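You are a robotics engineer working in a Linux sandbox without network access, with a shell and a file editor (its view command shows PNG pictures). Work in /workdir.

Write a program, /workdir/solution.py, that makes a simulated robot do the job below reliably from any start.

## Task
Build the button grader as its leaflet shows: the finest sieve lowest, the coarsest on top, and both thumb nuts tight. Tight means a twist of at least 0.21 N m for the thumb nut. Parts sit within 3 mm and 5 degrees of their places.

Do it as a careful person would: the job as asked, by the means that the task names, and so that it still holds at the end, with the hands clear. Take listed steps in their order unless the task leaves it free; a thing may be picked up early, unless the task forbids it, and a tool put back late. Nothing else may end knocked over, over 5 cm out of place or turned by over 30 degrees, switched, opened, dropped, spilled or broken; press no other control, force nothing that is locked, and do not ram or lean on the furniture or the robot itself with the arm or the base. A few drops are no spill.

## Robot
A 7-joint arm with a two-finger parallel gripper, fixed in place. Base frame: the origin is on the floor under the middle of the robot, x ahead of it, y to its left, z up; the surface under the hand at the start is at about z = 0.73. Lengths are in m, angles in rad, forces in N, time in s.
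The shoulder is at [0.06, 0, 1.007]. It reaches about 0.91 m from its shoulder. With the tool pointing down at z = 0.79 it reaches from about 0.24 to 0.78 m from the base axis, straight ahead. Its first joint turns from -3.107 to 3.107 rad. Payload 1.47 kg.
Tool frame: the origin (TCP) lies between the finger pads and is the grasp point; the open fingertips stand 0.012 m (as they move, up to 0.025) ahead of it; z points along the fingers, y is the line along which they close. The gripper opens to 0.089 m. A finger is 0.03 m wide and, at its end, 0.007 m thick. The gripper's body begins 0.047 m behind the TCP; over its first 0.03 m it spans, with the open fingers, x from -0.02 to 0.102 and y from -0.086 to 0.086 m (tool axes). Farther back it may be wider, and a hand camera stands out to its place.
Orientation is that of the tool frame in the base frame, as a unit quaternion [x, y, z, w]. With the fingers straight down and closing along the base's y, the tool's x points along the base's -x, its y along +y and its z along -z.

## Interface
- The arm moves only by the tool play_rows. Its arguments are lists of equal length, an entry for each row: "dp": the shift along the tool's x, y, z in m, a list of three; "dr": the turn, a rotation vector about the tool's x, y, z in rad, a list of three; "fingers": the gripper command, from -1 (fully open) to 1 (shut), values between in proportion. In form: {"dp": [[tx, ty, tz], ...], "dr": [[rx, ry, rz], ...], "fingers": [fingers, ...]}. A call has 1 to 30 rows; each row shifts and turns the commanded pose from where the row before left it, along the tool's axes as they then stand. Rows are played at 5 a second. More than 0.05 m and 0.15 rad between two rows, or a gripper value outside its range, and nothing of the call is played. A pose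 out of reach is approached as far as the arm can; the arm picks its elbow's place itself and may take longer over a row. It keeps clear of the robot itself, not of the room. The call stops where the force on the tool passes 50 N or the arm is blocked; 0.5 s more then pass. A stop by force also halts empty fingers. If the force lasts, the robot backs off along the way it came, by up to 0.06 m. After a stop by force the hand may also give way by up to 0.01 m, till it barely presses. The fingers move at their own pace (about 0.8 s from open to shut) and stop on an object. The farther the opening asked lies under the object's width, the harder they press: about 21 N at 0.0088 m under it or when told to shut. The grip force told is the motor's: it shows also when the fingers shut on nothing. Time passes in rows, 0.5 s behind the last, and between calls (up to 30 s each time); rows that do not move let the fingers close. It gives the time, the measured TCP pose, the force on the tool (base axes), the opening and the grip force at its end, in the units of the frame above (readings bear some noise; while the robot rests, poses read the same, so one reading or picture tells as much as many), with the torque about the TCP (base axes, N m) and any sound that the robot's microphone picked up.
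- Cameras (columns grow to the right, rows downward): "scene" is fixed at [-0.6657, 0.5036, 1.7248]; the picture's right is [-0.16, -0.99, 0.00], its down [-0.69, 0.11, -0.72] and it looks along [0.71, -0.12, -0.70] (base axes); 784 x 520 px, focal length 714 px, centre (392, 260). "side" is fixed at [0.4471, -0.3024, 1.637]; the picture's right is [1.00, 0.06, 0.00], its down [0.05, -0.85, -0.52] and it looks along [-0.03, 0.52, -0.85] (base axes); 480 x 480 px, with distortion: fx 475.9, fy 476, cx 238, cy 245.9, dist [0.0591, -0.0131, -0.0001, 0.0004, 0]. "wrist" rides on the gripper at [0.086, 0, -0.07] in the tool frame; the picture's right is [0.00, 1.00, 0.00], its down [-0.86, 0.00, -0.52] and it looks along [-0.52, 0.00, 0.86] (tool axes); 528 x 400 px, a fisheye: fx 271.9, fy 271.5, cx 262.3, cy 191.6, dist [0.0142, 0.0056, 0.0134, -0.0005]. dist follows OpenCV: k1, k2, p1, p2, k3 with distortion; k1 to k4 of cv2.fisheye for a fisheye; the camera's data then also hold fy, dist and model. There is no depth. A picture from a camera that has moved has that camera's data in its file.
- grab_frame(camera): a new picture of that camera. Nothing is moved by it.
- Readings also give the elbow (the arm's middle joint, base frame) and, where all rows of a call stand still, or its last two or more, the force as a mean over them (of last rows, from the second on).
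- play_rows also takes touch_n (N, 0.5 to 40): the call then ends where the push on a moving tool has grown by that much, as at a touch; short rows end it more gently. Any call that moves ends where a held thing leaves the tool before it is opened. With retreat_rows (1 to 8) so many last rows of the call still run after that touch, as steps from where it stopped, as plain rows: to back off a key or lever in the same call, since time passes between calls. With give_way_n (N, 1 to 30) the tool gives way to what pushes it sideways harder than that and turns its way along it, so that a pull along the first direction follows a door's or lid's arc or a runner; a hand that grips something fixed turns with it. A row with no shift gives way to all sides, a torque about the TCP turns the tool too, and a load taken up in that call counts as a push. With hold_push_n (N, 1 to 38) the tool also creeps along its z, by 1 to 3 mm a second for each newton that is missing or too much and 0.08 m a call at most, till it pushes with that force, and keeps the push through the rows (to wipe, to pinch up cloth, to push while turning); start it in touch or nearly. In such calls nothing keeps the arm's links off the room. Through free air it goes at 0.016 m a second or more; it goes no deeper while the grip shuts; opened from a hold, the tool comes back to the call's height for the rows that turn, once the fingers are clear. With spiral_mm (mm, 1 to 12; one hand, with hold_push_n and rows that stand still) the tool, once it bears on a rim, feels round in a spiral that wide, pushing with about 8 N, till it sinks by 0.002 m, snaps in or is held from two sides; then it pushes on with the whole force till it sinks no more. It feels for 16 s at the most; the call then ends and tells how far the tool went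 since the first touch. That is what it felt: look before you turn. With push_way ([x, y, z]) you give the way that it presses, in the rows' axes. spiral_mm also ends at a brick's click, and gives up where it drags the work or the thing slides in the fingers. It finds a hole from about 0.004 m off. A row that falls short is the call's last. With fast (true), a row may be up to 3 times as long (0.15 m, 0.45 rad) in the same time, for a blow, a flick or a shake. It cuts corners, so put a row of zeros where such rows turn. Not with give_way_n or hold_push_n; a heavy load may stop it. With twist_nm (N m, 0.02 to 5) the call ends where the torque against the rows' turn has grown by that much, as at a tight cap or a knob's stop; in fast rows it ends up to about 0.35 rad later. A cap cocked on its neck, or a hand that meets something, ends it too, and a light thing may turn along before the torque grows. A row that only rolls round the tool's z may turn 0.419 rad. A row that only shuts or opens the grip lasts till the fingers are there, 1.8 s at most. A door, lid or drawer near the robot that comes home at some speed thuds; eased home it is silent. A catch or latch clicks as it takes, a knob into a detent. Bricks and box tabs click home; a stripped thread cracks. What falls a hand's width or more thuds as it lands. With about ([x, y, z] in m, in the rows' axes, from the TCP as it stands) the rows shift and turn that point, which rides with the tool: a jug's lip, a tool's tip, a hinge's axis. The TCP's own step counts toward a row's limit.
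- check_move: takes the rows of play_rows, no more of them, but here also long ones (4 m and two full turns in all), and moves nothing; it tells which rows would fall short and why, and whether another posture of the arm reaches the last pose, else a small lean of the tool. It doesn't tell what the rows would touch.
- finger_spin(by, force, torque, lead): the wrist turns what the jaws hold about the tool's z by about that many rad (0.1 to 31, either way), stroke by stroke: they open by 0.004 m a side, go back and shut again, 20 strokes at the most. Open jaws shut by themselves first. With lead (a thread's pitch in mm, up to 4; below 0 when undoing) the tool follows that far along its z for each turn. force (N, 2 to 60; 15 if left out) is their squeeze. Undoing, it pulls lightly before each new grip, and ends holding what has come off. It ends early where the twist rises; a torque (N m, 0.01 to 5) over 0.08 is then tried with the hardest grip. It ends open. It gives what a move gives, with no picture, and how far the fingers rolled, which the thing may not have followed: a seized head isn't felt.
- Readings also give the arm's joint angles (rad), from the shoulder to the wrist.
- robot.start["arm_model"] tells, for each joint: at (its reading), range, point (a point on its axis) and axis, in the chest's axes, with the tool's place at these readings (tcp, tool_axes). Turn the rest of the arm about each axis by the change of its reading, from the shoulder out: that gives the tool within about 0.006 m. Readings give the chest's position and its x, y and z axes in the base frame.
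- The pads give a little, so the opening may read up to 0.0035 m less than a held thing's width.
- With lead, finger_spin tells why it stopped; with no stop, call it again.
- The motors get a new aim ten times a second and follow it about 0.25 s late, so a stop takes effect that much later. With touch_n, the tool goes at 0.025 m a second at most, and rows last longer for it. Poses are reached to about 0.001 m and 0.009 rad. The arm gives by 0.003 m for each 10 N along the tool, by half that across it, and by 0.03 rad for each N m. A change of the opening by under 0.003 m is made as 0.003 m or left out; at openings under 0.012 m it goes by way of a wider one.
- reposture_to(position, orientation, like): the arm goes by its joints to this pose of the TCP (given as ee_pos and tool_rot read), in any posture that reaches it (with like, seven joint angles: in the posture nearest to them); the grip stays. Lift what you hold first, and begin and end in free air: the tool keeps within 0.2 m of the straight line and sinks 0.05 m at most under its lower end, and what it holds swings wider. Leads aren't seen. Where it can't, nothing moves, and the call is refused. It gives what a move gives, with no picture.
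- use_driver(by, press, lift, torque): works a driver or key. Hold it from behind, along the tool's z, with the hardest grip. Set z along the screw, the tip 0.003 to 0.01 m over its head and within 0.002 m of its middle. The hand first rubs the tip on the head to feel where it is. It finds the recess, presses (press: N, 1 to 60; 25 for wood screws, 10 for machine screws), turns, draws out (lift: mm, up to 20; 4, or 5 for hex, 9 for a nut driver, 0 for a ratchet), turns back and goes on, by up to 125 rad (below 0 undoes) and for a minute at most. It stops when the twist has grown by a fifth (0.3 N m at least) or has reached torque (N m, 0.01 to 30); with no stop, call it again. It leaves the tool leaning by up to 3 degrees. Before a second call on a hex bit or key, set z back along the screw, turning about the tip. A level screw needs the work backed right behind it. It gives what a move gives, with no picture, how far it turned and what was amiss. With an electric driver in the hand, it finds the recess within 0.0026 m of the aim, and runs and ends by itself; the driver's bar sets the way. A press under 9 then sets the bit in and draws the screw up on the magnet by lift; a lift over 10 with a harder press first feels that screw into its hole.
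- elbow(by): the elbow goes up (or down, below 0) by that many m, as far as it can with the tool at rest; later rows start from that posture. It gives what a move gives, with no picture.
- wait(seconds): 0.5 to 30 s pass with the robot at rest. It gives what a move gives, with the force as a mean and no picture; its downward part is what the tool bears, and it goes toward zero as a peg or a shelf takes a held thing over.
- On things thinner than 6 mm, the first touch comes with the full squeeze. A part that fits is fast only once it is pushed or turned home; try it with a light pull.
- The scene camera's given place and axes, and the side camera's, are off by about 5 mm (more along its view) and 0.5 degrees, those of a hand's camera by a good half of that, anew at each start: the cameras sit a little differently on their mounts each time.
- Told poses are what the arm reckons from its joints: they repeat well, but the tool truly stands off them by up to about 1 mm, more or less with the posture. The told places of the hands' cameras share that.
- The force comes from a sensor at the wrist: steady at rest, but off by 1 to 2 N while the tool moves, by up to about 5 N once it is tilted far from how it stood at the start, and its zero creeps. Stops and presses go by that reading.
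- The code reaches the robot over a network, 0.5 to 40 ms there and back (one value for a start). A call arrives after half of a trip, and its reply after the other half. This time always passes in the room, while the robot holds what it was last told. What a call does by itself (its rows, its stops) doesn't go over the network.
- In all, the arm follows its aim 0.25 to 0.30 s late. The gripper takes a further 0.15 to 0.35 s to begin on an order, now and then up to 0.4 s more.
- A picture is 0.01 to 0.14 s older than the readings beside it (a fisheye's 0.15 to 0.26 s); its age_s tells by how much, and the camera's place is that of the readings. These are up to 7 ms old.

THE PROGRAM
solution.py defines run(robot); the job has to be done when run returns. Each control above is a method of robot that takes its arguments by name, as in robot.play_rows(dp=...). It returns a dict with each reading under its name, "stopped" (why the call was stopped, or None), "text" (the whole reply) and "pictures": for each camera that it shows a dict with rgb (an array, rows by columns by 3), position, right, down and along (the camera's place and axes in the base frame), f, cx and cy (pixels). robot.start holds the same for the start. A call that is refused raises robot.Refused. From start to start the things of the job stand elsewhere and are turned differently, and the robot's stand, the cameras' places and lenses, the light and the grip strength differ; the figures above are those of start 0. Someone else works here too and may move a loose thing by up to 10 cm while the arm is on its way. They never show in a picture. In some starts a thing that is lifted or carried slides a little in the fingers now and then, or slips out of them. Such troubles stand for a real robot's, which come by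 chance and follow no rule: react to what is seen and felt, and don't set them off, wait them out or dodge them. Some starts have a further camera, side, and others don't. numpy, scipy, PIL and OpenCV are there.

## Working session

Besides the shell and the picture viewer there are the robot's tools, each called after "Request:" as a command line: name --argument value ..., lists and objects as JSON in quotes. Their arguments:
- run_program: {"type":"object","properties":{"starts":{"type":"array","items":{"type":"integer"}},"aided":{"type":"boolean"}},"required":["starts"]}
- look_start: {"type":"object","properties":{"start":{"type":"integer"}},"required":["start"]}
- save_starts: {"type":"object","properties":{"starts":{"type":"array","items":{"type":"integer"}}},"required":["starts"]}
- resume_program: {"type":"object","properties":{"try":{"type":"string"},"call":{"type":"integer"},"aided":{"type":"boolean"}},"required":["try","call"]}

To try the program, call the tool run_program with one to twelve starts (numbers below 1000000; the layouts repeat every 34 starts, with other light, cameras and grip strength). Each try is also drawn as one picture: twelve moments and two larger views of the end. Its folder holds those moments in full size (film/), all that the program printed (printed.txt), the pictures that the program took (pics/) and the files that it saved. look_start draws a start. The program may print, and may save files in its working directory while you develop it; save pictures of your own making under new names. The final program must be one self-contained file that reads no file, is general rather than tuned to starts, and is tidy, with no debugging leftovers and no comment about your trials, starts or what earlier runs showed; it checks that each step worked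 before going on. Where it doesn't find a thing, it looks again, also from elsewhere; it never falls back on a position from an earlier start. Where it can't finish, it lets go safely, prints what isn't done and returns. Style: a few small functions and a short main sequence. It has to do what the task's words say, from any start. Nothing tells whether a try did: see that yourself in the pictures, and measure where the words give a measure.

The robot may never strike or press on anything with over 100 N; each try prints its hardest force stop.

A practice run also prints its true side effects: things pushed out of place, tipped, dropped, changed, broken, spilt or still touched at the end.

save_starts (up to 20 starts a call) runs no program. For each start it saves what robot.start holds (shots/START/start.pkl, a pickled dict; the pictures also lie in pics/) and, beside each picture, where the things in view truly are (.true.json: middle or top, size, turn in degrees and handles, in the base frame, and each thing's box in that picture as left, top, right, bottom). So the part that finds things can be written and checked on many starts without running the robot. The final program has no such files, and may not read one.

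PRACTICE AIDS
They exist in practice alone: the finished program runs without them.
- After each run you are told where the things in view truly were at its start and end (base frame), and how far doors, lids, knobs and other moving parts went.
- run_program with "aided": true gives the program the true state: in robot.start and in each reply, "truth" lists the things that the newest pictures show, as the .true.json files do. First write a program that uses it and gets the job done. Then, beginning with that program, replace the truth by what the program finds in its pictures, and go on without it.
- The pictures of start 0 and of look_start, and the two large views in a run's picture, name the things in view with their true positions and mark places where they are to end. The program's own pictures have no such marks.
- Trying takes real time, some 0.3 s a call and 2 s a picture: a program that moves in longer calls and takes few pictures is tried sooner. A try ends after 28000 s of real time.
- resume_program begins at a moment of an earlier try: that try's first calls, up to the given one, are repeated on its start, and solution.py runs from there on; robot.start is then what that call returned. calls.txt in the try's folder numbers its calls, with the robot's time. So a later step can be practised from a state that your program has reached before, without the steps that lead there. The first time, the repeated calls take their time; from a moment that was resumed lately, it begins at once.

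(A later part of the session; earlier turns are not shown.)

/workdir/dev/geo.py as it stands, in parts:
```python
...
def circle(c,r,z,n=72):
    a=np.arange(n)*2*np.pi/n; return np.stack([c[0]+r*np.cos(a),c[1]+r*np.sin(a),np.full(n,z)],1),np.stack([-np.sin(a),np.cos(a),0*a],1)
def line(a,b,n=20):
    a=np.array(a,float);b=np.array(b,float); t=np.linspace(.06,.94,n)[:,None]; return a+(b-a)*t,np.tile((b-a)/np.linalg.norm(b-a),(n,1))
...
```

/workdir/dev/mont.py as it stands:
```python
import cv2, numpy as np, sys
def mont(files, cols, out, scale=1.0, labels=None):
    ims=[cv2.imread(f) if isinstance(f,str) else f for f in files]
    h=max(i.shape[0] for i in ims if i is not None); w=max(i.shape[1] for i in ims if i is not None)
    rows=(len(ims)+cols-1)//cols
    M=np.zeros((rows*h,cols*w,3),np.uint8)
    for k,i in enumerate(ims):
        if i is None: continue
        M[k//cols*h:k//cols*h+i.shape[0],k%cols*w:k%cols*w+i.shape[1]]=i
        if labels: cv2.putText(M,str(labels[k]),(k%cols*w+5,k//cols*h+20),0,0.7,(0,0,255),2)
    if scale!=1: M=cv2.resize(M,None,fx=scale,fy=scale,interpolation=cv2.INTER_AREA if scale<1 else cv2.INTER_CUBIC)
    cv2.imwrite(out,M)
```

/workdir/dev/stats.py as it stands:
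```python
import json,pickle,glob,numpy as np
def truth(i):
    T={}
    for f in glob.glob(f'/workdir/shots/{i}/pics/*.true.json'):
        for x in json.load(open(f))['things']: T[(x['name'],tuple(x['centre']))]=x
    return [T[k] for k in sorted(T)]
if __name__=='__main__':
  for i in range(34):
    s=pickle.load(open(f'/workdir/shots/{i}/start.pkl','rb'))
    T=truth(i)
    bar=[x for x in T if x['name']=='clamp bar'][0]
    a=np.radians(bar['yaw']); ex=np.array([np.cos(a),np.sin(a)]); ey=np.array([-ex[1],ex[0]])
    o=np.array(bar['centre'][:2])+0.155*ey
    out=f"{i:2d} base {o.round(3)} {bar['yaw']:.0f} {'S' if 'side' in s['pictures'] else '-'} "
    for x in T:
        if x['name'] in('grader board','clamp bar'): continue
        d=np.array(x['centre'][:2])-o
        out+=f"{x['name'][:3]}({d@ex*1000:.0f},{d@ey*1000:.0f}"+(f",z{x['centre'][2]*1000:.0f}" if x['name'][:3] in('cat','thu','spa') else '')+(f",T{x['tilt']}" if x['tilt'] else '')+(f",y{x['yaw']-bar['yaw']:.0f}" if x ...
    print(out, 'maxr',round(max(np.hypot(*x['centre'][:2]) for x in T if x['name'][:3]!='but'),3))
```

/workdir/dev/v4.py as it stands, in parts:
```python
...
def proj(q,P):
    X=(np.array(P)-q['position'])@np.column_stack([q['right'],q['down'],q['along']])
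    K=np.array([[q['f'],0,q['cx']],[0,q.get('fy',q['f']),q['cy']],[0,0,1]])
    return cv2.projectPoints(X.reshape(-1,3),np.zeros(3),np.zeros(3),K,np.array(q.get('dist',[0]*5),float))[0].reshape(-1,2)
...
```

View /workdir/dev/a.png

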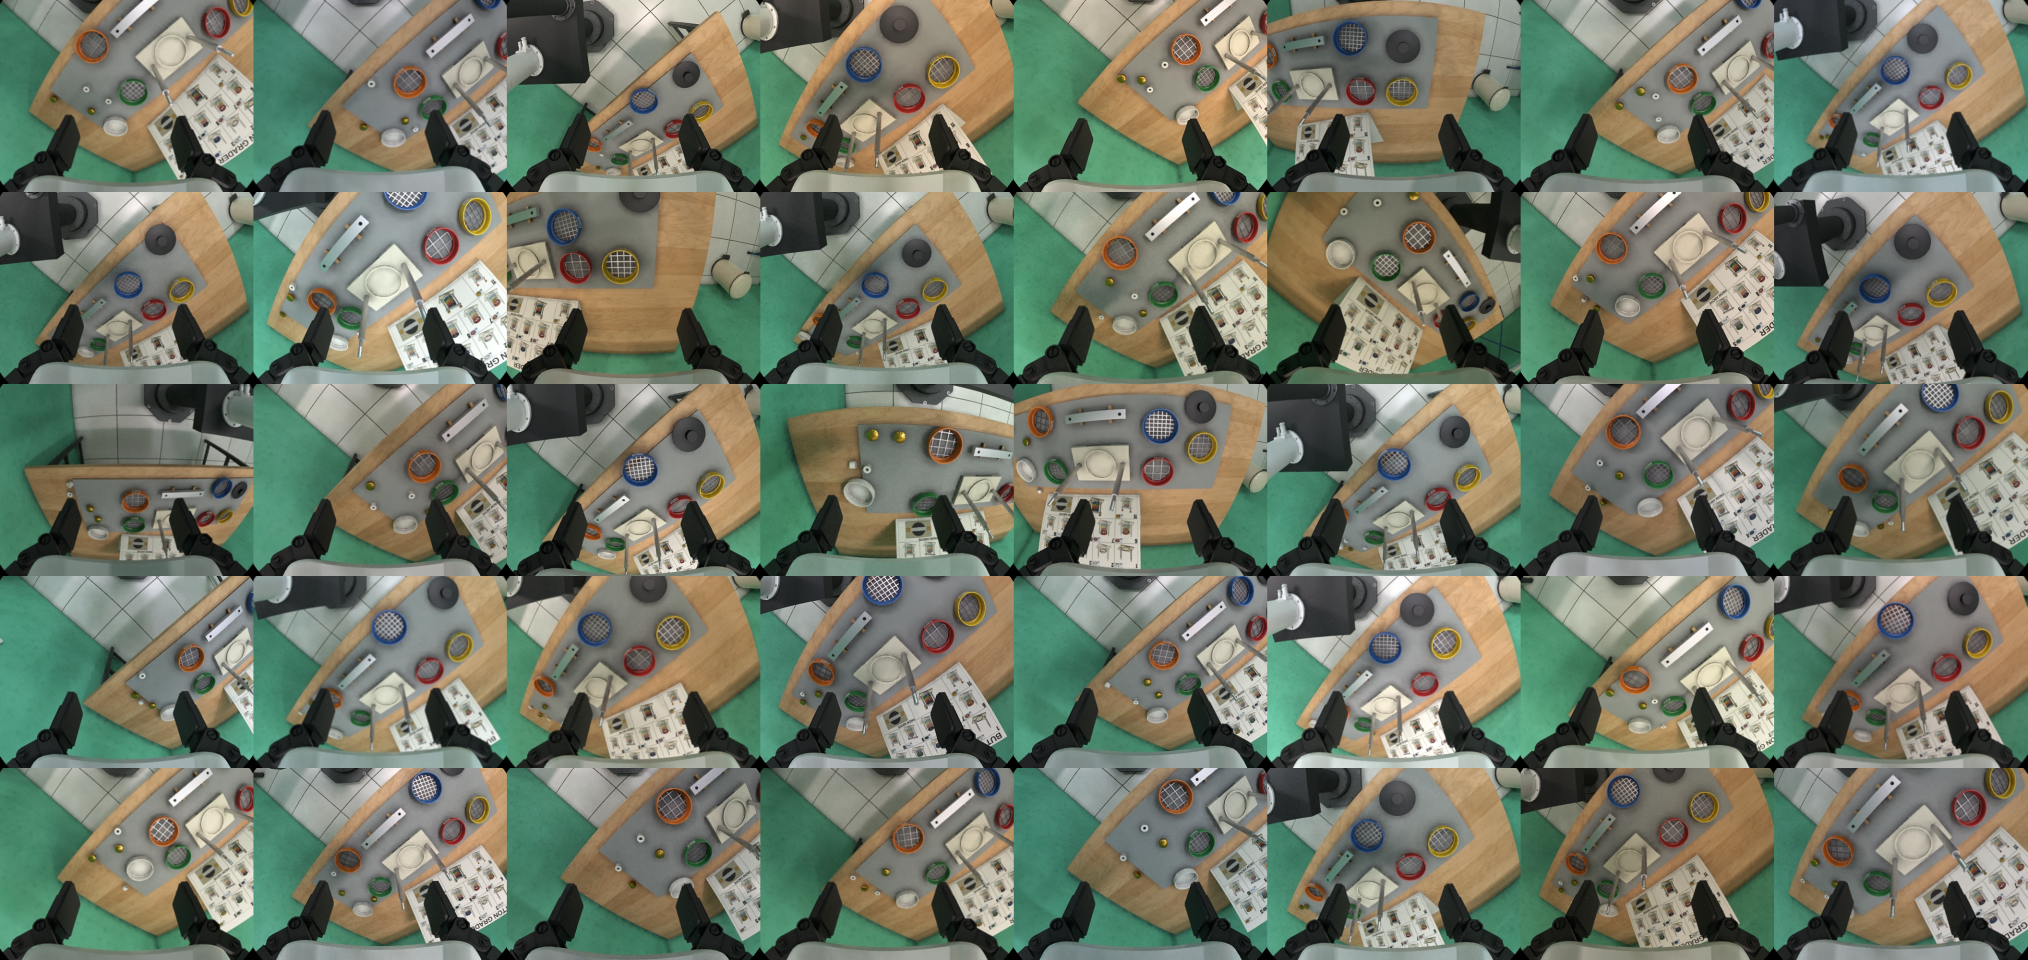

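```bash
mkdir -p /workdir/src; cd /workdir/src; cat > p1_base.py <<'E'
"""Builds the button grader: pan, sieves from fine to coarse, cover, clamp bar, collars and thumb nuts.

Things are found by matching their outlines to pictures of the wrist camera. Poses are 4 x 4 matrices in the base frame.
"""
import functools
import itertools

import cv2
import numpy as np
from numpy.linalg import inv, norm
from scipy.spatial.transform import Rotation

X, Y, Z = np.eye(3)
MM, DEG = 0.001, np.pi / 180
TABLE = 0.730
RANDOM = np.random.default_rng(0)


# ---------------------------------------------------------------- geometry

def pose(place=(0, 0, 0), turn=(0, 0, 0)):
    """One pose or many, from places and rotation vectors."""
    place, turn = np.broadcast_arrays(np.asarray(place, float), np.asarray(turn, float))
    frame = np.tile(np.eye(4), place.shape[:-1] + (1, 1))
    frame[..., :3, 3] = place
    frame[..., :3, :3] = Rotation.from_rotvec(turn.reshape(-1, 3).copy()).as_matrix().reshape(place.shape + (3,))
    return frame


def spin(angle, axis=Z):
    return pose(turn=np.multiply.outer(angle, axis))


def nudge(steps):
    return pose(steps[..., :3], steps[..., 3:6])


def at(frame):
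    return frame[..., :3, 3]


def moved(frame, points):
    return points @ np.swapaxes(frame[..., :3, :3], -1, -2) + frame[..., None, :3, 3]


def grid(*axes):
    return np.stack(np.meshgrid(*axes, indexing="ij"), -1).reshape(-1, len(axes))


def wrap(angle):
    return (angle + np.pi) % (2 * np.pi) - np.pi


def ramp(value, zero, one):
    return np.clip((value - zero) / (one - zero), 0, 1)


class Shape:
    """A rigid body of tubes (bore, radius, bottom, top, x) and boxes (half length, half width, bottom, top), in mm."""

    def __init__(self, tubes=(), boxes=()):
        self.tubes, self.boxes = np.reshape(tubes, (-1, 5)) * MM, np.reshape(boxes, (-1, 4)) * MM
        lines = []
        for bore, radius, bottom, top, x in self.tubes:
            for r, z in itertools.product([bore, radius] if bore else [radius], [bottom, top]):
                angle = np.linspace(0, 2 * np.pi, int(np.clip(r / MM * 2, 12, 40)) + 1)
                r = r * 2 / (1 + np.cos(angle[1] / 2)) if False else r / np.cos(angle[1] / 2)
                lines.append(np.stack([x + r * np.cos(angle), r * np.sin(angle), z + 0 * angle], 1))
        for length, width, bottom, top in self.boxes:
            for a, b in itertools.combinations(grid([-length, length], [-width, width], [bottom, top]), 2):
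                if np.count_nonzero(a != b) == 1:
                    lines.append(np.linspace(a, b, int(np.clip(norm(a - b) / (8 * MM), 2, 24)) + 1))
        self.points = np.vstack([(line[1:] + line[:-1]) / 2 for line in lines])
        self.steps = np.vstack([line[1:] - line[:-1] for line in lines])
        flanks = []
        for _, radius, bottom, top, x in self.tubes:
            count = int(np.clip((top - bottom) / (4 * MM), 1, 12))
            step = (top - bottom) / count
            flanks += [(x, side * radius, bottom + (k + 0.5) * step, step) for k in range(count) for side in (-1, 1)]
        self.flanks = np.reshape(flanks, (-1, 4))
        self.size = norm(self.points, axis=1).max()

    def outline(self, eyes):
        """For each eye: points on the creases and the silhouette, the edge's piece at each, and which are in sight."""
        x, radius, z, step = self.flanks.T
        dx, dy = eyes[:, :1] - x, eyes[:, 1:2]
        angle = np.arctan2(dy, dx) + np.arccos(np.clip(radius / np.hypot(dx, dy), -1, 1))
        flank = np.stack([x + radius * np.cos(angle), radius * np.sin(angle), z + 0 * angle], -1)
        points = np.concatenate([np.broadcast_to(self.points, (len(eyes),) + self.points.shape), flank], 1)
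        steps = np.vstack([self.steps, np.outer(step, Z)])
        return points, steps, ~self.blocks(points, eyes[:, None])

    def blocks(self, points, eyes, skin=0.15 * MM):
        """Whether the body stands between the points and the eyes."""
        px, py, pz = np.moveaxis(points, -1, 0).astype(np.float32)
        dx, dy, dz = np.moveaxis(eyes - points + 1e-9, -1, 0).astype(np.float32)

        def span(start, way, low, high):
            a, b = (float(low + skin) - start) / way, (float(high - skin) - start) / way
            return np.maximum(np.minimum(a, b), 0), np.maximum(a, b)

        blocked = np.zeros(dx.shape, bool)
        for bore, radius, bottom, top, x in self.tubes.tolist():
            first, last = span(pz, dz, bottom, top)
            nearest = np.clip(-((px - x) * dx + py * dy) / (dx * dx + dy * dy), first, last)
            entry, leaving, least = ((px - x + t * dx) ** 2 + (py + t * dy) ** 2 for t in (first, last, nearest))
            blocked |= (last > first) & (least < (radius - skin) ** 2) & (np.maximum(entry, leaving) > (bore + skin) ** 2)
        for length, width, bottom, top in self.boxes:
            first, last = zip(span(px, dx, -length, length), span(py, dy, -width, width), span(pz, dz, bottom, top))
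            blocked |= np.min(last, 0) > np.max(first, 0)
        return blocked

    def distance(self, points):
        """From the body, with its bores filled, to the points; below zero inside."""
        x, y, z = np.moveaxis(points, -1, 0)
        solids = [(np.hypot(x - middle, y) - radius, bottom, top) for _, radius, bottom, top, middle in self.tubes]
        solids += [(np.maximum(abs(x) - length, abs(y) - width), bottom, top) for length, width, bottom, top in self.boxes]
        gaps = [(aside, np.maximum(bottom - z, z - top)) for aside, bottom, top in solids]
        return np.min([np.where((a > 0) & (b > 0), np.hypot(a, b), np.maximum(a, b)) for a, b in gaps], 0)


# Origins: the middle of each loose part, the middle of the base's and the board's underside, the middle of the leaflet's foot.
POST = 74
RING = [(47.5, 50, -7, 14, 0), (41.5, 47, -14, -5, 0)]
SIEVE = Shape(RING)
PAN = Shape(RING + [(0, 47, -14, -12, 0)])
COVER = Shape([(0, 50, -7, -3, 0), (0, 47, -14, -7, 0), (0, 16, -3, 14, 0)])
BAR = Shape([(0, 4.2, 6.9, 7, x) for x in (-POST, POST)], [(90, 13, -7, 7)])
COLLAR = Shape([(4.2, 11, -8, 8, 0)])
NUT = Shape([(0, 14.6, -4, 10, 0), (4.2, 7.5, -10, -4, 0)])
BASE = Shape([(47.9, 53, 13.6, 20, 0)] + [(0, 7.5, 13.6, 171, x) for x in (-POST, POST)]
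             + [(0, 4, 171, 214, x) for x in (-POST, POST)], [(95, 62.5, 0, 13.6)])
BOARD = Shape(boxes=[(420, 160, 0, 9)])
LEAFLET = Shape(boxes=[(210, 1, 0, 300)])


def fingertip(opening):
    """How far the fingertips stand ahead of the TCP."""
    return np.interp(opening, [0, 0.018, 0.031, 0.044, 0.067, 0.089], [0.024, 0.025, 0.0245, 0.0234, 0.0192, 0.012])


E
cat > p2_vision.py <<'E'
# ---------------------------------------------------------------- vision

HUES = {"red": (2, 11, 0.4), "orange": (25, 8, 0.55), "yellow": (46, 8, 0.55), "green": (132, 22, 0.35),
        "blue": (220, 22, 0.35), "brass": (62, 34, 0.58)}  # hue, its range, least saturation


def sample(image, uv):
    flat = uv.reshape(-1, uv.shape[-2], 2).astype(np.float32)
    return cv2.remap(image, flat, None, cv2.INTER_LINEAR).reshape(uv.shape[:-1] + image.shape[2:])


class Picture:
    """A picture of the wrist camera. All share one correction of the camera's told place and one white balance."""

    correction = np.eye(4)
    balance = np.ones(3, np.float32)

    def __init__(self, data, hand, opening):
        self.lens, self.hand, self.fields = data, hand, {}
        self.rgb = cv2.GaussianBlur(data["rgb"].astype(np.float32), (0, 0), 0.6)
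        axes = Rotation.from_matrix(np.column_stack([data["right"], data["down"], data["along"]]))
        self.told = pose(data["position"], axes.as_rotvec())
        free = np.zeros(self.rgb.shape[:2], np.uint8)
        cv2.circle(free, (round(data["cx"]), round(data["cy"])), 295, 1, -1)
        free[345:] = 0
        for side, (thick, near, far) in itertools.product((-1, 1), [(7, 0, 20), (13, 17, 50), (60, 48, 90)]):
            corners = grid([-15, 15], [0, thick], [-far, -near]) * MM + [0, opening / 2, fingertip(opening)]
            uv = self.project(moved(hand, corners * [1, side, 1]))
            cv2.fillConvexPoly(free, cv2.convexHull(uv.round().astype(np.int32)), 0)
        self.free = cv2.erode(free, np.ones((7, 7)), borderValue=0).astype(np.float32)

    @property
    def camera(self):
        return self.told @ Picture.correction

    def project(self, points, frame=np.eye(4), camera=None):
        x, y, z = np.moveaxis(moved(inv(self.camera if camera is None else camera) @ frame, points), -1, 0)
        aside = np.hypot(x, y) + 1e-9
        angle = np.minimum(np.arctan2(aside, z), 1.5)
        scale = angle * np.polyval([*self.lens["dist"][::-1], 1], angle * angle) / aside
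        return np.stack([self.lens["f"] * scale * x + self.lens["cx"], self.lens["fy"] * scale * y + self.lens["cy"]], -1)

    def tint(self, colour):
        """How well each pixel fits the colour, from 0 to 1."""
        if colour not in self.fields:
            rgb = self.rgb * Picture.balance
            hue, saturation, value = np.moveaxis(cv2.cvtColor(rgb, cv2.COLOR_RGB2HSV), -1, 0)
            usual = float(np.median(rgb.min(2)[self.free > 0]))
            if colour in HUES:
                middle, spread, least = HUES[colour]
                fit = ramp(abs((hue - middle + 180) % 360 - 180), spread + 4, spread - 2) * ramp(saturation, least - 0.08, least + 0.08)
            elif colour == "white":
                fit = ramp(rgb.min(2) / usual, 1.15, 1.6) * ramp(saturation, 0.32, 0.22)
            else:
                fit = ramp(value / usual, 0.95, 0.7) * ramp(saturation, 0.4, 0.25)
            self.fields[colour] = (fit * self.free).astype(np.float32)
        return self.fields[colour]

    def edges(self, colour, blur):
        """The edges' normals as vectors of twice their angle, blurred; with a hue, only edges beside that hue."""
        if (colour, blur) not in self.fields:
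            if blur:
                field = cv2.GaussianBlur(self.edges(colour, 0), (0, 0), blur) * (2.5 * blur)
            else:
                gx, gy = (cv2.Sobel(self.rgb, -1, *order) / 8 for order in [(1, 0), (0, 1)])
                strength = np.sqrt((gx * gx + gy * gy).mean(2)) + 1e-3
                thin = cv2.Canny((gx * 8).astype(np.int16), (gy * 8).astype(np.int16), 8, 14, L2gradient=True) > 0
                weight = thin * self.free / (strength * (strength + 0.03 * float(np.median(self.rgb))))
                if colour in HUES:
                    weight *= cv2.dilate(self.tint(colour), np.ones((7, 7)))
                field = np.dstack([(gx * gx - gy * gy).mean(2), 2 * (gx * gy).mean(2)]) * weight[..., None]
            self.fields[colour, blur] = field
        return self.fields[colour, blur]

    def trace(self, shape, poses, screens=()):
        """The shape's outline at each pose: its points, their pixels and normals, and the length in sight at each."""
        points, steps, seen = shape.outline(moved(inv(poses), at(self.camera)[None])[:, 0])
        uv = self.project(points, poses)
        along = self.project(points + 0.1 * steps, poses) - uv
        length = norm(along, axis=-1) + 1e-9
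        for screen, place in screens:
            seen &= ~screen.blocks(moved(inv(place) @ poses, points), at(inv(place) @ self.camera))
        return points, uv, along[..., ::-1] * [1, -1] / length[..., None], 10 * length * seen * (sample(self.free, uv) > 0.5)


def support(shape, colour, poses, pictures, blur=1.0, screens=()):
    """For each pose: the length of outline that lies on edges in the pictures, and the length in sight."""
    found = length = 0
    for picture in pictures:
        _, uv, normal, piece = picture.trace(shape, poses, screens)
        field, nx, ny = sample(picture.edges(colour, blur), uv), normal[..., 0], normal[..., 1]
        found = found + (piece * np.minimum(field[..., 0] * (nx * nx - ny * ny) + field[..., 1] * 2 * nx * ny, 1)).sum(1)
        length = length + piece.sum(1)
    return found, length


def search(shape, colour, guesses, spread, pictures, screens=(), rounds=14, coarse=4.0):
    """The pose that explains the most edges: the guesses are varied ever less, and ever fewer of them kept."""
    poses = np.array(guesses)
    for done in np.linspace(0, 1, rounds):
        blur = float(max(1, 2 ** round(np.log2(coarse) * (1 - 1.3 * done))))
        steps = RANDOM.normal(size=(len(poses), max(200 // len(poses), 6), 6)) * spread * 0.08 ** done
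        steps[:, 0] = 0
        trials = poses[:, None] @ nudge(steps * RANDOM.uniform(0.3, 1, steps.shape[:2] + (1,)))
        found, length = support(shape, colour, trials.reshape(-1, 4, 4), pictures, blur, screens)
        score = (found - 0.2 * length).reshape(len(poses), -1)
        kept = np.argsort(-score.max(1))[:max(2, int(len(poses) * 0.8))]
        poses = trials[kept, score.argmax(1)[kept]]
    return poses[0]


def edge_offsets(picture, uv, normal, reach):
    """How far along each normal the nearest clear edge lies, and how far that is to be trusted."""
    along = np.arange(-reach - 1, reach + 1.1, 0.25)
    profile = sample(picture.rgb, uv[:, None] + normal[:, None] * along[:, None])
    slope = norm(profile[:, 6:] - profile[:, :-6], axis=2)
    before, middle, after, along = slope[:, :-2], slope[:, 1:-1], slope[:, 2:], along[4:-4]
    peaks = middle * (middle >= before) * (middle > after)
    best = np.arange(len(uv)), np.argmax(peaks * np.exp(-2 * (along / reach) ** 2), 1)
    shift = 0.125 * (before - after)[best] / np.minimum((before - 2 * middle + after)[best], -1e-6)
    return along[best[1]] + shift, peaks[best] ** 2 / (peaks[best] ** 2 + 30 ** 2)


def polish(bodies, place, spread, pictures, screens=(), reach=2.0, calibrate=False):
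    """Least squares of the outlines' distances to edges. The bodies are (shape, pose on the place) and move as one."""
    spread = np.r_[spread, np.repeat([4 * MM, 0.7 * DEG], 3) * calibrate]
    free = np.flatnonzero(spread)
    change, correction = np.zeros(12), Picture.correction
    for _ in range(6):
        tries = change + np.vstack([np.zeros(12), 1e-3 * np.diag(spread)[free]])
        places, corrections = place @ nudge(tries), correction @ nudge(tries[:, 6:])
        Picture.correction = corrections[0]
        matrix, pull = np.eye(len(free)), -change[free] / spread[free]
        for picture, (shape, offset) in itertools.product(pictures, bodies):
            others = [*screens, *((other, places[0] @ where) for other, where in bodies if where is not offset)]
            points, uv, normal, piece = (a[0] for a in picture.trace(shape, places[:1] @ offset, others))
            seen = piece > 0.3
            if seen.any():
                miss, trust = edge_offsets(picture, uv[seen], normal[seen], reach)
                shifted = picture.project(points[seen], places[1:] @ offset, picture.told @ corrections[1:])
                slopes = ((shifted - uv[seen]) * normal[seen]).sum(2) / 1e-3
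                weight = trust * np.minimum(piece[seen], 6) / 3 / (1 + (3 * miss / reach) ** 2) ** 2
                matrix, pull = matrix + slopes * weight @ slopes.T, pull + slopes @ (weight * miss)
        change[free] += np.linalg.solve(matrix, pull) * spread[free]
    return place @ nudge(change)


def blobs(colour, radii, pictures, frame, half, count):
    """Places on the frame's plane where an annulus of the colour stands out from its surroundings, best first."""
    cell = 2.5 * MM
    xs, ys = (np.arange(-h, h, cell) for h in half)
    points = moved(frame, grid(xs, ys, [0])).reshape(len(xs), len(ys), 3)
    tint = seen = 0
    for picture in pictures:
        uv = picture.project(points)
        weight = norm(points - at(picture.camera), axis=2) ** -6
        tint, seen = tint + weight * sample(picture.tint(colour), uv), seen + weight * sample(picture.free, uv)
    inner, outer = radii
    span = np.arange(-round(1.7 * outer / cell), round(1.7 * outer / cell) + 1) * cell
    away = np.hypot(span, span[:, None])
    part, around = (away >= inner) & (away <= outer), away > max(1.3 * outer, outer + 7 * MM)
    around &= away <= span[-1]
    response = cv2.filter2D(tint / (seen + 1e-9), -1, part / part.sum() - around / around.sum())
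    peaks = np.argwhere((response == cv2.dilate(response, (away <= outer).astype(np.uint8))) & (response > 0.08))
    peaks = sorted(map(tuple, peaks), key=lambda peak: -response[peak])[:count]
    return [(points[peak], response[peak]) for peak in peaks]


E
cd ../dev; cat > tv.py <<'E'
import sys,pickle,time,glob,json
exec(open('/workdir/src/p1_base.py').read()); exec(open('/workdir/src/p2_vision.py').read())
from mont import mont
np.set_printoptions(suppress=True,linewidth=220,precision=2)
def handpose(st): return pose(st['ee_pos'],Rotation.from_quat(st['tool_rot']).as_rotvec())
def load(run):
    out=[]
    for s in pickle.load(open(f'/workdir/runs/{run}/shots.pkl','rb')):
        if 'wrist' not in s['pictures']: continue
        p=Picture(s['pictures']['wrist'],handpose(s['state']),s['state']['width']); p.tag=s.get('tag'); p.truth=s.get('truth',[]); out.append(p)
    return out
def tpose(x): return pose(x['centre'],Z*x['yaw']*DEG)
def draw(p,items,c=None,half=60,zoom=4,screens=()):
    im=np.clip(p.lens['rgb'][:,:,::-1]*1.25,0,255).astype(np.uint8); o=np.zeros(2)
    im=(im*(0.6+0.4*p.free[...,None])).astype(np.uint8)
    if c is not None:
        o=np.round(p.project(np.array([c]))[0])-half; M=np.float32([[1,0,-o[0]],[0,1,-o[1]]]); im=cv2.warpAffine(im,M,(2*half,2*half))
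    im=cv2.resize(im,None,fx=zoom,fy=zoom,interpolation=cv2.INTER_CUBIC)
    for shape,T in items:
        _,uv,n,l=(a[0] for a in p.trace(shape,T[None],screens))
        for q,k in zip(uv[l>0],n[l>0]):
            q=(q-o+.5)*zoom-.5; t=k[::-1]*[1,-1]*2
            cv2.line(im,tuple(np.int32((q-t)*16)),tuple(np.int32((q+t)*16)),(255,0,255),1,cv2.LINE_AA,4)
    return im
def vec(T): return np.r_[at(T)/MM,Rotation.from_matrix(T[:3,:3]).as_rotvec()/DEG]
RUNS=['010_start%d'%s for s in (22,26,23,24,10,13)]
E
cat > t1.py <<'E'
from tv import *
from v4 import frame
ims=[]
for run in RUNS:
    Picture.correction=np.eye(4)
    P=load(run); B,ex,ey=frame(int(run[9:])); t=time.time()
    c=blobs('white',(0,.065),P[:1],pose([0,0,.752]),(.8,.8),6)
    flat=np.array([15*MM,15*MM,0,0,0,8*DEG])
    G=[pose(p*[1,1,0]+Z*.739,Z*a) for p,_ in c for a in np.arange(0,np.pi,np.pi/12)]
    T=search(BASE,None,G,flat,P[:1]); f,l=support(BASE,None,T[None],P[:1])
    print(run,[(round(norm(p[:2]-B[:2]),3),round(r,2)) for p,r in c],'base',(at(T)-B)[:2]/MM,f/l,round(time.time()-t,1))
    cal=[p for p in P if p.tag=='cal']; b=[(BASE,np.eye(4))]
    for reach in (6,3,2,1.5):
        T=polish(b,T,flat,cal,reach=reach,calibrate=True)
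    f,l=support(BASE,None,T[None],cal)
    print('  ',vec(Picture.correction),'base',(at(T)-B)[:2]/MM,np.degrees(np.arcsin(T[:3,0]@ey)).round(2),f/l,round(time.time()-t,1))
    g=np.array([B+ex*x+ey*y+[0,0,.739] for x in np.arange(-.4,.4,.02) for y in np.arange(-.2,.1,.02)])
    print('  ',[tuple(np.median(sample(p.rgb,p.project(g)[None])[0][sample(p.free,p.project(g)[None])[0]>.5],0).round().astype(int).tolist()) for p in P[::3]])
    ims.append(draw(cal[1],[(BASE,T)],at(T)+Z*.08,100,3))
mont(ims,3,'a.png')
E
python t1.py
```

```text
010_start22 [(np.float64(0.405), np.float64(0.74)), (np.float64(0.03), np.float64(0.65)), (np.float64(0.473), np.float64(0.59)), (np.float64(0.281), np.float64(0.55)), (np.float64(0.343), np.float64(0.49)), (np.float64(0.595), np.float64(0.46))] base [2.58 2.64] [0.59] 1.2
   [-0.89  2.77 -4.46 -0.03  0.28 -0.22] base [ 0.37 -0.03] -0.15 [0.65] 1.7
   [(113, 115, 114), (102, 104, 103), (113, 113, 109), (101, 102, 99), (104, 107, 106), (108, 112, 110), (104, 108, 107)]
010_start26 [(np.float64(0.304), np.float64(0.85)), (np.float64(0.287), np.float64(0.59)), (np.float64(0.828), np.float64(0.52)), (np.float64(0.587), np.float64(0.46)), (np.float64(0.445), np.float64(0.46)), (np.float64(0.23), np.float64(0.38))] base [-847.    118.29] [0.22] 1.0
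   [-0.04  0.41 -0.21 -0.14  0.1   0.21] base [-845.86  114.03] 16.69 [0.12] 1.2
   [(121, 119, 109), (112, 113, 104), (122, 119, 109), (130, 129, 117), (126, 127, 117), (129, 126, 116), (121, 120, 109)]
010_start23 [(np.float64(0.629), np.float64(0.59)), (np.float64(0.419), np.float64(0.54)), (np.float64(0.031), np.float64(0.51)), (np.float64(0.749), np.float64(0.51)), (np.float64(0.334), np.float64(0.48)), (np.float64(0.617), np.float64(0.42))] base [0.92 2.05] [0.54] 1.0
   [-0.17  2.63 -3.03  0.05 -0.15  0.86] base [-1.43  0.33] 0.63 [0.62] 1.3
   [(112, 116, 111), (110, 114, 108), (111, 113, 107), (111, 118, 112), (94, 101, 96), (101, 107, 102), (105, 113, 107)]
010_start24 [(np.float64(0.396), np.float64(0.68)), (np.float64(0.045), np.float64(0.6)), (np.float64(0.638), np.float64(0.59)), (np.float64(0.37), np.float64(0.55)), (np.float64(0.743), np.float64(0.39)), (np.float64(0.209), np.float64(0.38))] base [-0.45  2.62] [0.59] 0.9
   [-3.57 -0.12 -0.54 -0.06  0.53 -0.35] base [-0.37 -0.3 ] -0.54 [0.65] 1.3
   [(126, 134, 135), (117, 124, 125), (137, 142, 142), (106, 115, 115), (107, 112, 113), (111, 120, 120), (120, 129, 130)]
010_start10 [(np.float64(0.942), np.float64(0.54)), (np.float64(0.253), np.float64(0.51)), (np.float64(0.611), np.float64(0.48)), (np.float64(0.471), np.float64(0.45)), (np.float64(0.227), np.float64(0.43)), (np.float64(0.033), np.float64(0.4))] base [-1.29  0.1 ] [0.61] 0.9
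   [ 1.61 -1.18 -2.01  0.14 -0.07  0.2 ] base [-0.23  0.55] -0.05 [0.66] 1.3
   [(103, 99, 88), (103, 101, 90), (98, 94, 84), (114, 113, 101), (104, 103, 91), (93, 92, 81), (98, 98, 87)]
010_start13 [(np.float64(0.356), np.float64(0.52)), (np.float64(0.031), np.float64(0.45)), (np.float64(0.411), np.float64(0.45)), (np.float64(0.322), np.float64(0.43)), (np.float64(0.055), np.float64(0.42)), (np.float64(0.258), np.float64(0.4))] base [ 3.41 -2.74] [0.6] 1.0
   [-0.03  2.58  2.14 -0.05  0.18 -0.14] base [-0.74 -0.28] 0.01 [0.64] 1.4
   [(101, 99, 85), (101, 97, 84), (94, 90, 77), (77, 73, 61), (89, 90, 76), (92, 90, 76), (84, 83, 70)]
```

View /workdir/dev/a.png

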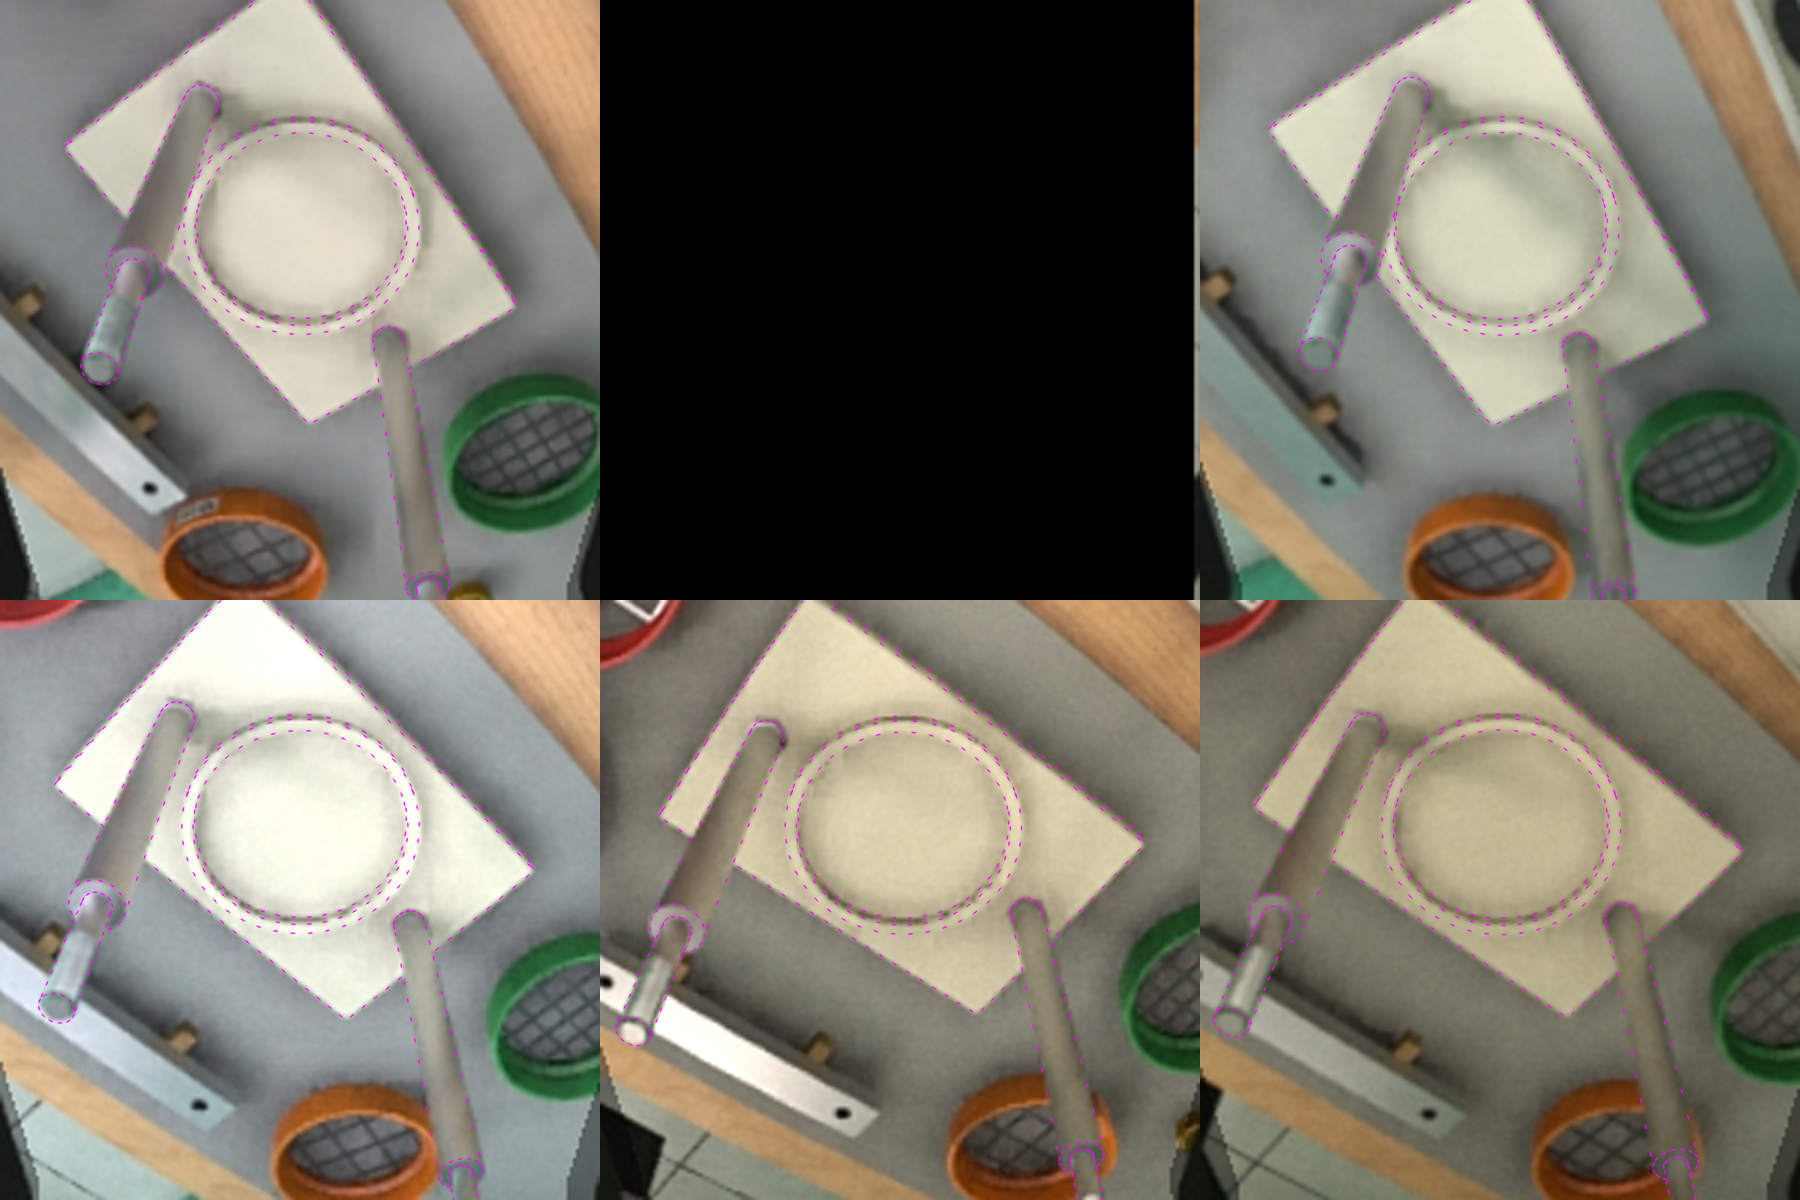

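```bash
cd /workdir/dev; sed -i '/if False else/s/r = .*/r \/= np.cos(angle[1] \/ 2)/' ../src/p1_base.py; cat >> tv.py <<'E'
FLAT=np.array([15*MM,15*MM,0,0,0,8*DEG])
def find_truth(P,name):
    for p in P:
        for x in p.truth:
            if x['name']==name: return x
def calib(P,cal=None):
    Picture.correction=np.eye(4)
    x=find_truth(P,'grader base'); T=pose(np.array(x['centre'])*[1,1,0]+Z*.739,Z*x['yaw']*DEG)
    cal=cal or [p for p in P if p.tag=='cal']
    for reach in (6,3,2,1.5): T=polish([(BASE,np.eye(4))],T,FLAT,cal,reach=reach,calibrate=True)
    return T
import collections
class Resid:
    def __init__(s): s.A=collections.defaultdict(list)
    def add(s,shape,T,pics,screens=(),reach=1.5):
        for p in pics:
            pts,uv,n,l=(a[0] for a in p.trace(shape,T[None],screens)); ok=l>.3
            if not ok.any(): continue
            nf=len(shape.points); miss,tr=edge_offsets(p,uv[ok],n[ok],reach)
            for i,m,t in zip(np.flatnonzero(ok),miss,tr):
                q=pts[i]; key=None
                for bore,rad,z0,z1,x in shape.tubes:
                    r=np.hypot(q[0]-x,q[1])
                    if min(abs(r-bore),abs(r-rad))<1e-5 and z0-1e-6<=q[2]<=z1+1e-6: key=('c',round(r/MM,1),round(q[2]/MM,1) if i<nf else 'side'); out=np.array([q[0]-x,q[1],0])/r
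                if key is None:
                    st=np.abs(shape.steps[i]).argmax()
                    if st==2: continue
                    key=('box','xy'[1-st],round(q[2]/MM,1)); out=np.eye(3)[1-st]*np.sign(q[1-st])
                J=(p.project(np.array([q+out*MM,q+Z*MM]),T)-uv[i])@n[i]
                s.A[key].append([*J,m,t])
    def show(s):
        for k in sorted(s.A,key=str):
            a=np.array(s.A[k]); x=np.zeros(2)
            for _ in range(8):
                w=a[:,3]/(1+((a[:,2]-a[:,:2]@x)/.5)**2)**2; x=np.linalg.solve((a[:,:2].T*w)@a[:,:2]+np.eye(2)*.5,(a[:,:2].T*w)@a[:,2])
            print(k,'n',len(a),'trust',a[:,3].mean().round(2),'dr,dz',x,'sd',np.sqrt(np.sum(a[:,3]*(a[:,2]-a[:,:2]@x)**2)/a[:,3].sum()).round(2))
E
cat > t2.py <<'E'
from tv import *
R=Resid()
for run in RUNS:
    P=load(run); x=find_truth(P,'grader base')
    Picture.correction=np.eye(4)
    c=blobs('white',(0,.08),P[:1],pose([0,0,.752]),(.8,.8),8)
    T=calib(P); print(run,[(int(norm(p[:2]-x['centre'][:2])/MM),int(r*100)) for p,r in c],vec(Picture.correction),(at(T)-x['centre'])[:2]/MM)
    R.add(BASE,T,[p for p in P if p.tag in('cal','over')])
R.show()
E
python t2.py
```

```text
010_start22 [(395, 80), (9, 66), (291, 63), (474, 51), (332, 37), (314, 23), (202, 18), (256, 13)] [-0.81  2.75 -4.46 -0.03  0.27 -0.21] [-0.02 -0.43]
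010_start26 [(304, 72), (296, 52), (780, 52), (621, 39), (6, 36), (646, 33), (425, 29), (761, 24)] [-4.28 -1.22 -1.01 -0.21  0.    0.43] [0.08 0.27]
010_start23 [(4, 55), (731, 51), (441, 50), (638, 45), (612, 44), (321, 26), (481, 18), (207, 18)] [-0.31  2.63 -3.06  0.05 -0.13  0.83] [-1.82 -0.07]
010_start24 [(637, 57), (19, 56), (586, 53), (387, 52), (359, 50), (278, 26), (997, 21), (1001, 21)] [-3.53 -0.11 -0.52 -0.06  0.53 -0.33] [ 0.23 -0.7 ]
010_start10 [(916, 56), (239, 44), (628, 42), (5, 37), (650, 35), (247, 31), (279, 27), (454, 26)] [ 1.63 -1.13 -2.02  0.15 -0.07  0.2 ] [-0.22  0.56]
010_start13 [(11, 48), (290, 48), (402, 34), (428, 34), (354, 33), (333, 33), (221, 28), (327, 27)] [ 0.01  2.56  2.14 -0.06  0.17 -0.13] [-0.13  0.12]
('box', 'x', np.float64(0.0)) n 540 trust 0.58 dr,dz [-0.19  0.9 ] sd 0.48
('box', 'x', np.float64(13.6)) n 1293 trust 0.83 dr,dz [0.03 0.01] sd 0.54
('box', 'y', np.float64(0.0)) n 322 trust 0.65 dr,dz [-0.45  0.97] sd 0.55
('box', 'y', np.float64(13.6)) n 2167 trust 0.8 dr,dz [-0.08 -0.35] sd 0.41
('c', np.float64(4.0), 'side') n 1664 trust 0.53 dr,dz [-0.03 -0.  ] sd 0.65
('c', np.float64(4.0), np.float64(171.0)) n 564 trust 0.54 dr,dz [-0.24  0.79] sd 0.56
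('c', np.float64(4.0), np.float64(214.0)) n 967 trust 0.54 dr,dz [-0.17  0.02] sd 0.75
('c', np.float64(47.9), np.float64(13.6)) n 1299 trust 0.54 dr,dz [ 0.85 -2.24] sd 0.76
('c', np.float64(47.9), np.float64(20.0)) n 1812 trust 0.56 dr,dz [0.21 0.01] sd 0.48
('c', np.float64(53.0), 'side') n 69 trust 0.47 dr,dz [ 0.13 -0.  ] sd 0.48
('c', np.float64(53.0), np.float64(13.6)) n 566 trust 0.55 dr,dz [-0.41  1.31] sd 0.71
('c', np.float64(53.0), np.float64(20.0)) n 1799 trust 0.42 dr,dz [0.03 1.49] sd 0.56
('c', np.float64(7.5), 'side') n 2182 trust 0.48 dr,dz [-0.13  0.  ] sd 0.57
('c', np.float64(7.5), np.float64(13.6)) n 700 trust 0.51 dr,dz [-0.12 -1.28] sd 0.81
('c', np.float64(7.5), np.float64(171.0)) n 1036 trust 0.56 dr,dz [0.08 0.79] sd 0.54
```

```bash
cd /workdir/dev; cat >> tv.py <<'E'
KIND={'catch pan':(PAN,'white'),'spacer collar':(COLLAR,'white'),'thumb nut':(NUT,'brass'),'sieve cover':(COVER,'black'),'clamp bar':(BAR,None),**{c+' sieve':(SIEVE,c) for c in('blue','green','yellow','orange','red')}}
def balance(P,T):
    p=[p for p in P if p.tag=='cal'][2]; g=moved(T,grid(np.arange(-.4,.4,.02),np.arange(-.2,.1,.02),[0])); uv=p.project(g)[None]
    ref=np.median(sample(p.rgb,uv)[sample(p.free,uv)>.5],0); Picture.balance=ref.mean()/ref
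def tilt(T): return np.degrees(np.arccos(np.clip(T[2,2],-1,1)))
E
cat > t3.py <<'E'
from tv import *
ims=[];L=[]; RS=collections.defaultdict(Resid)
for run in RUNS:
    P=load(run); B=calib(P); balance(P,B); C=[p for p in P if p.tag in KIND]
    for a,b in zip(C[::2],C[1::2]):
        shape,col=KIND[a.tag]; xs=[x for x in b.truth if x['name']==a.tag]
        x=min(xs,key=lambda x:norm(b.project(np.array([x['centre']]))[0]-[320,130]))
        t=time.time(); c=np.array(x['centre'])+RANDOM.normal(size=3)*3*MM
        tl=[0,.2] if shape is PAN else [0,35*DEG,90*DEG,np.pi]
        G=[pose(c)@spin(y)@spin(k,Y) for k in tl for y in np.arange(0,2*np.pi,np.pi/6)]
        sp=np.r_[[5*MM]*3,[min(5*MM/shape.size,.35)]*2,0]
        T=search(shape,col,G,sp,[a,b]); T0=T
        T=polish([(shape,np.eye(4))],T,sp,[a,b]); f,l=support(shape,col,T[None],[a,b])
        print(run[9:],a.tag[:9],'err',(at(T)-x['centre'])/MM,'pol',(at(T)-at(T0))/MM,'tilt',x['tilt'],round(tilt(T0),1),round(tilt(T),1),'q',f/l,round(time.time()-t,1))
        RS[a.tag].add(shape,T,[a,b])
        if x['tilt']>3 or abs(tilt(T)-x['tilt'])>4:
            for p in (a,b): ims.append(draw(p,[(shape,T)],at(T),100 if shape is PAN else 40,1.6 if shape is PAN else 8/2)); L.append(run[9:]+' %d'%x['tilt'])
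for k in RS: print(k); RS[k].show()
mont(ims,6,'a.png',1,L)
E
python t3.py
```

```text
22 catch pan err [1.07 0.52 1.53] pol [-0.01 -0.1   0.01] tilt 10 7.6 9.4 q [0.64] 1.0
22 spacer co err [0.79 0.96 1.8 ] pol [-0.04  0.01  0.04] tilt 0 0.8 0.7 q [0.74] 0.2
22 spacer co err [0.73 0.14 1.48] pol [-0.17 -0.05  0.21] tilt 0 2.2 1.1 q [0.68] 0.3
22 thumb nut err [2.58 1.17 7.09] pol [-0.34  0.1  -0.31] tilt 90 102.8 102.7 q [0.32] 0.4
22 thumb nut err [0.75 0.62 0.56] pol [-0.09  0.13 -0.17] tilt 0 1.2 3.1 q [0.47] 0.4
26 catch pan err [2.27 0.03 1.89] pol [-0.14 -0.08  0.11] tilt 0 6.8 7.0 q [0.58] 0.9
26 spacer co err [ 0.27 -0.64  2.38] pol [-0.01  0.07  0.33] tilt 0 1.3 1.4 q [0.73] 0.2
26 spacer co err [ 1.19 -0.51  2.28] pol [-0.04  0.05 -0.44] tilt 0 1.7 1.5 q [0.75] 0.2
26 thumb nut err [ 0.71 -0.47 -0.47] pol [ 0.02 -0.46  0.6 ] tilt 0 1.6 1.2 q [0.47] 0.4
26 thumb nut err [0.7  0.18 2.77] pol [0.02 0.02 0.06] tilt 180 178.3 177.2 q [0.48] 0.4
23 catch pan err [-2.34 -0.46 -1.01] pol [ 0.23 -0.06  0.87] tilt 0 13.4 13.9 q [0.51] 0.9
23 spacer co err [ 0.49 -0.3   1.08] pol [ 0.    0.08 -0.07] tilt 0 175.9 174.5 q [0.56] 0.2
23 spacer co err [ 1.24 -0.01  1.15] pol [0.2  0.   0.36] tilt 0 4.0 6.6 q [0.55] 0.2
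23 thumb nut err [-0.54  0.81  0.25] pol [ 0.15 -0.04  0.41] tilt 37 34.5 35.2 q [0.43] 0.4
23 thumb nut err [-0.47 -1.65 -1.04] pol [-0.05 -0.3   0.69] tilt 14 12.4 14.2 q [0.37] 0.4
24 catch pan err [ 1.96 -0.11  2.3 ] pol [0.22 0.05 0.83] tilt 0 9.4 9.0 q [0.54] 0.8
24 spacer co err [-1.19  0.38  1.22] pol [ 0.06 -0.07  0.  ] tilt 0 178.2 177.3 q [0.69] 0.2
24 spacer co err [-0.71  1.42  1.12] pol [ 0.03  0.08 -0.36] tilt 90 87.3 85.0 q [0.7] 0.2
24 thumb nut err [-0.82  1.01  1.36] pol [-0.22  0.06 -0.24] tilt 13 13.9 15.7 q [0.39] 0.2
24 thumb nut err [-1.26  1.08 -0.39] pol [-0.03 -0.04 -0.42] tilt 0 12.7 12.3 q [0.38] 0.3
10 catch pan err [ 1.52 -0.14  0.83] pol [-0.01  0.12  0.37] tilt 0 5.6 5.7 q [0.58] 0.6
10 spacer co err [ 0.97 -0.74  2.65] pol [-1.07  0.23 -1.31] tilt 0 177.7 179.5 q [0.37] 0.2
10 spacer co err [ 0.06 -0.1   1.23] pol [ 0.05 -0.05  0.05] tilt 0 179.0 179.6 q [0.74] 0.2
10 thumb nut err [0.58 0.19 0.66] pol [0.1  0.19 0.01] tilt 0 4.7 5.6 q [0.51] 0.2
10 thumb nut err [1.27 1.05 0.33] pol [ 0.15 -0.22 -0.08] tilt 0 19.8 19.1 q [0.44] 0.2
13 catch pan err [-0.38 -0.88  1.58] pol [-0.09  0.04  0.17] tilt 0 0.3 0.2 q [0.65] 0.6
13 spacer co err [ 0.   -0.89  1.28] pol [-0.04  0.03  0.24] tilt 0 1.7 0.7 q [0.73] 0.2
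13 spacer co err [-0.25 -0.42  1.65] pol [-0.15  0.1   0.4 ] tilt 0 1.5 1.2 q [0.72] 0.2
13 thumb nut err [ 2.13 -1.58  1.45] pol [ 0.11 -0.31 -0.46] tilt 0 20.1 21.3 q [0.42] 0.2
13 thumb nut err [ 0.22 -0.42 -1.19] pol [-0.02 -0.06 -0.92] tilt 0 8.7 5.8 q [0.44] 0.2
catch pan
('c', np.float64(41.5), np.float64(-5.0)) n 407 trust 0.23 dr,dz [ 0.41 -0.33] sd 0.84
('c', np.float64(47.0), 'side') n 40 trust 0.52 dr,dz [0.2 0. ] sd 0.26
('c', np.float64(47.0), np.float64(-12.0)) n 58 trust 0.59 dr,dz [0.07 0.03] sd 0.44
('c', np.float64(47.0), np.float64(-14.0)) n 98 trust 0.59 dr,dz [0.07 0.05] sd 0.32
('c', np.float64(47.0), np.float64(-5.0)) n 388 trust 0.31 dr,dz [0.05 0.1 ] sd 0.6
('c', np.float64(47.5), np.float64(-7.0)) n 250 trust 0.36 dr,dz [-0.28  0.56] sd 0.67
('c', np.float64(47.5), np.float64(14.0)) n 392 trust 0.6 dr,dz [-0.07  0.1 ] sd 0.66
('c', np.float64(50.0), 'side') n 40 trust 0.8 dr,dz [-0.03  0.  ] sd 0.43
('c', np.float64(50.0), np.float64(-7.0)) n 41 trust 0.71 dr,dz [-0.03 -0.01] sd 0.69
('c', np.float64(50.0), np.float64(14.0)) n 391 trust 0.71 dr,dz [-0.02  0.07] sd 0.61
spacer collar
('c', np.float64(11.0), 'side') n 185 trust 0.7 dr,dz [-0.01  0.  ] sd 0.46
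('c', np.float64(11.0), np.float64(-8.0)) n 338 trust 0.57 dr,dz [ 0.02 -0.06] sd 0.49
('c', np.float64(11.0), np.float64(8.0)) n 403 trust 0.7 dr,dz [ 0.07 -0.04] sd 0.38
('c', np.float64(4.2), np.float64(-8.0)) n 168 trust 0.64 dr,dz [0.18 0.17] sd 0.56
('c', np.float64(4.2), np.float64(8.0)) n 194 trust 0.78 dr,dz [ 0.22 -0.73] sd 0.57
thumb nut
('c', np.float64(14.6), 'side') n 137 trust 0.37 dr,dz [ 0.09 -0.  ] sd 0.83
('c', np.float64(14.6), np.float64(-4.0)) n 344 trust 0.31 dr,dz [0.02 0.02] sd 0.69
('c', np.float64(14.6), np.float64(10.0)) n 565 trust 0.39 dr,dz [ 0.05 -0.04] sd 0.71
('c', np.float64(4.2), np.float64(-10.0)) n 39 trust 0.4 dr,dz [ 0.01 -0.09] sd 0.53
('c', np.float64(4.2), np.float64(-4.0)) n 24 trust 0.62 dr,dz [0.14 0.02] sd 0.49
('c', np.float64(7.5), 'side') n 8 trust 0.13 dr,dz [0.06 0.  ] sd 0.53
('c', np.float64(7.5), np.float64(-10.0)) n 51 trust 0.26 dr,dz [ 0.25 -0.34] sd 0.73
('c', np.float64(7.5), np.float64(-4.0)) n 37 trust 0.55 dr,dz [-0.11  0.02] sd 0.64
```

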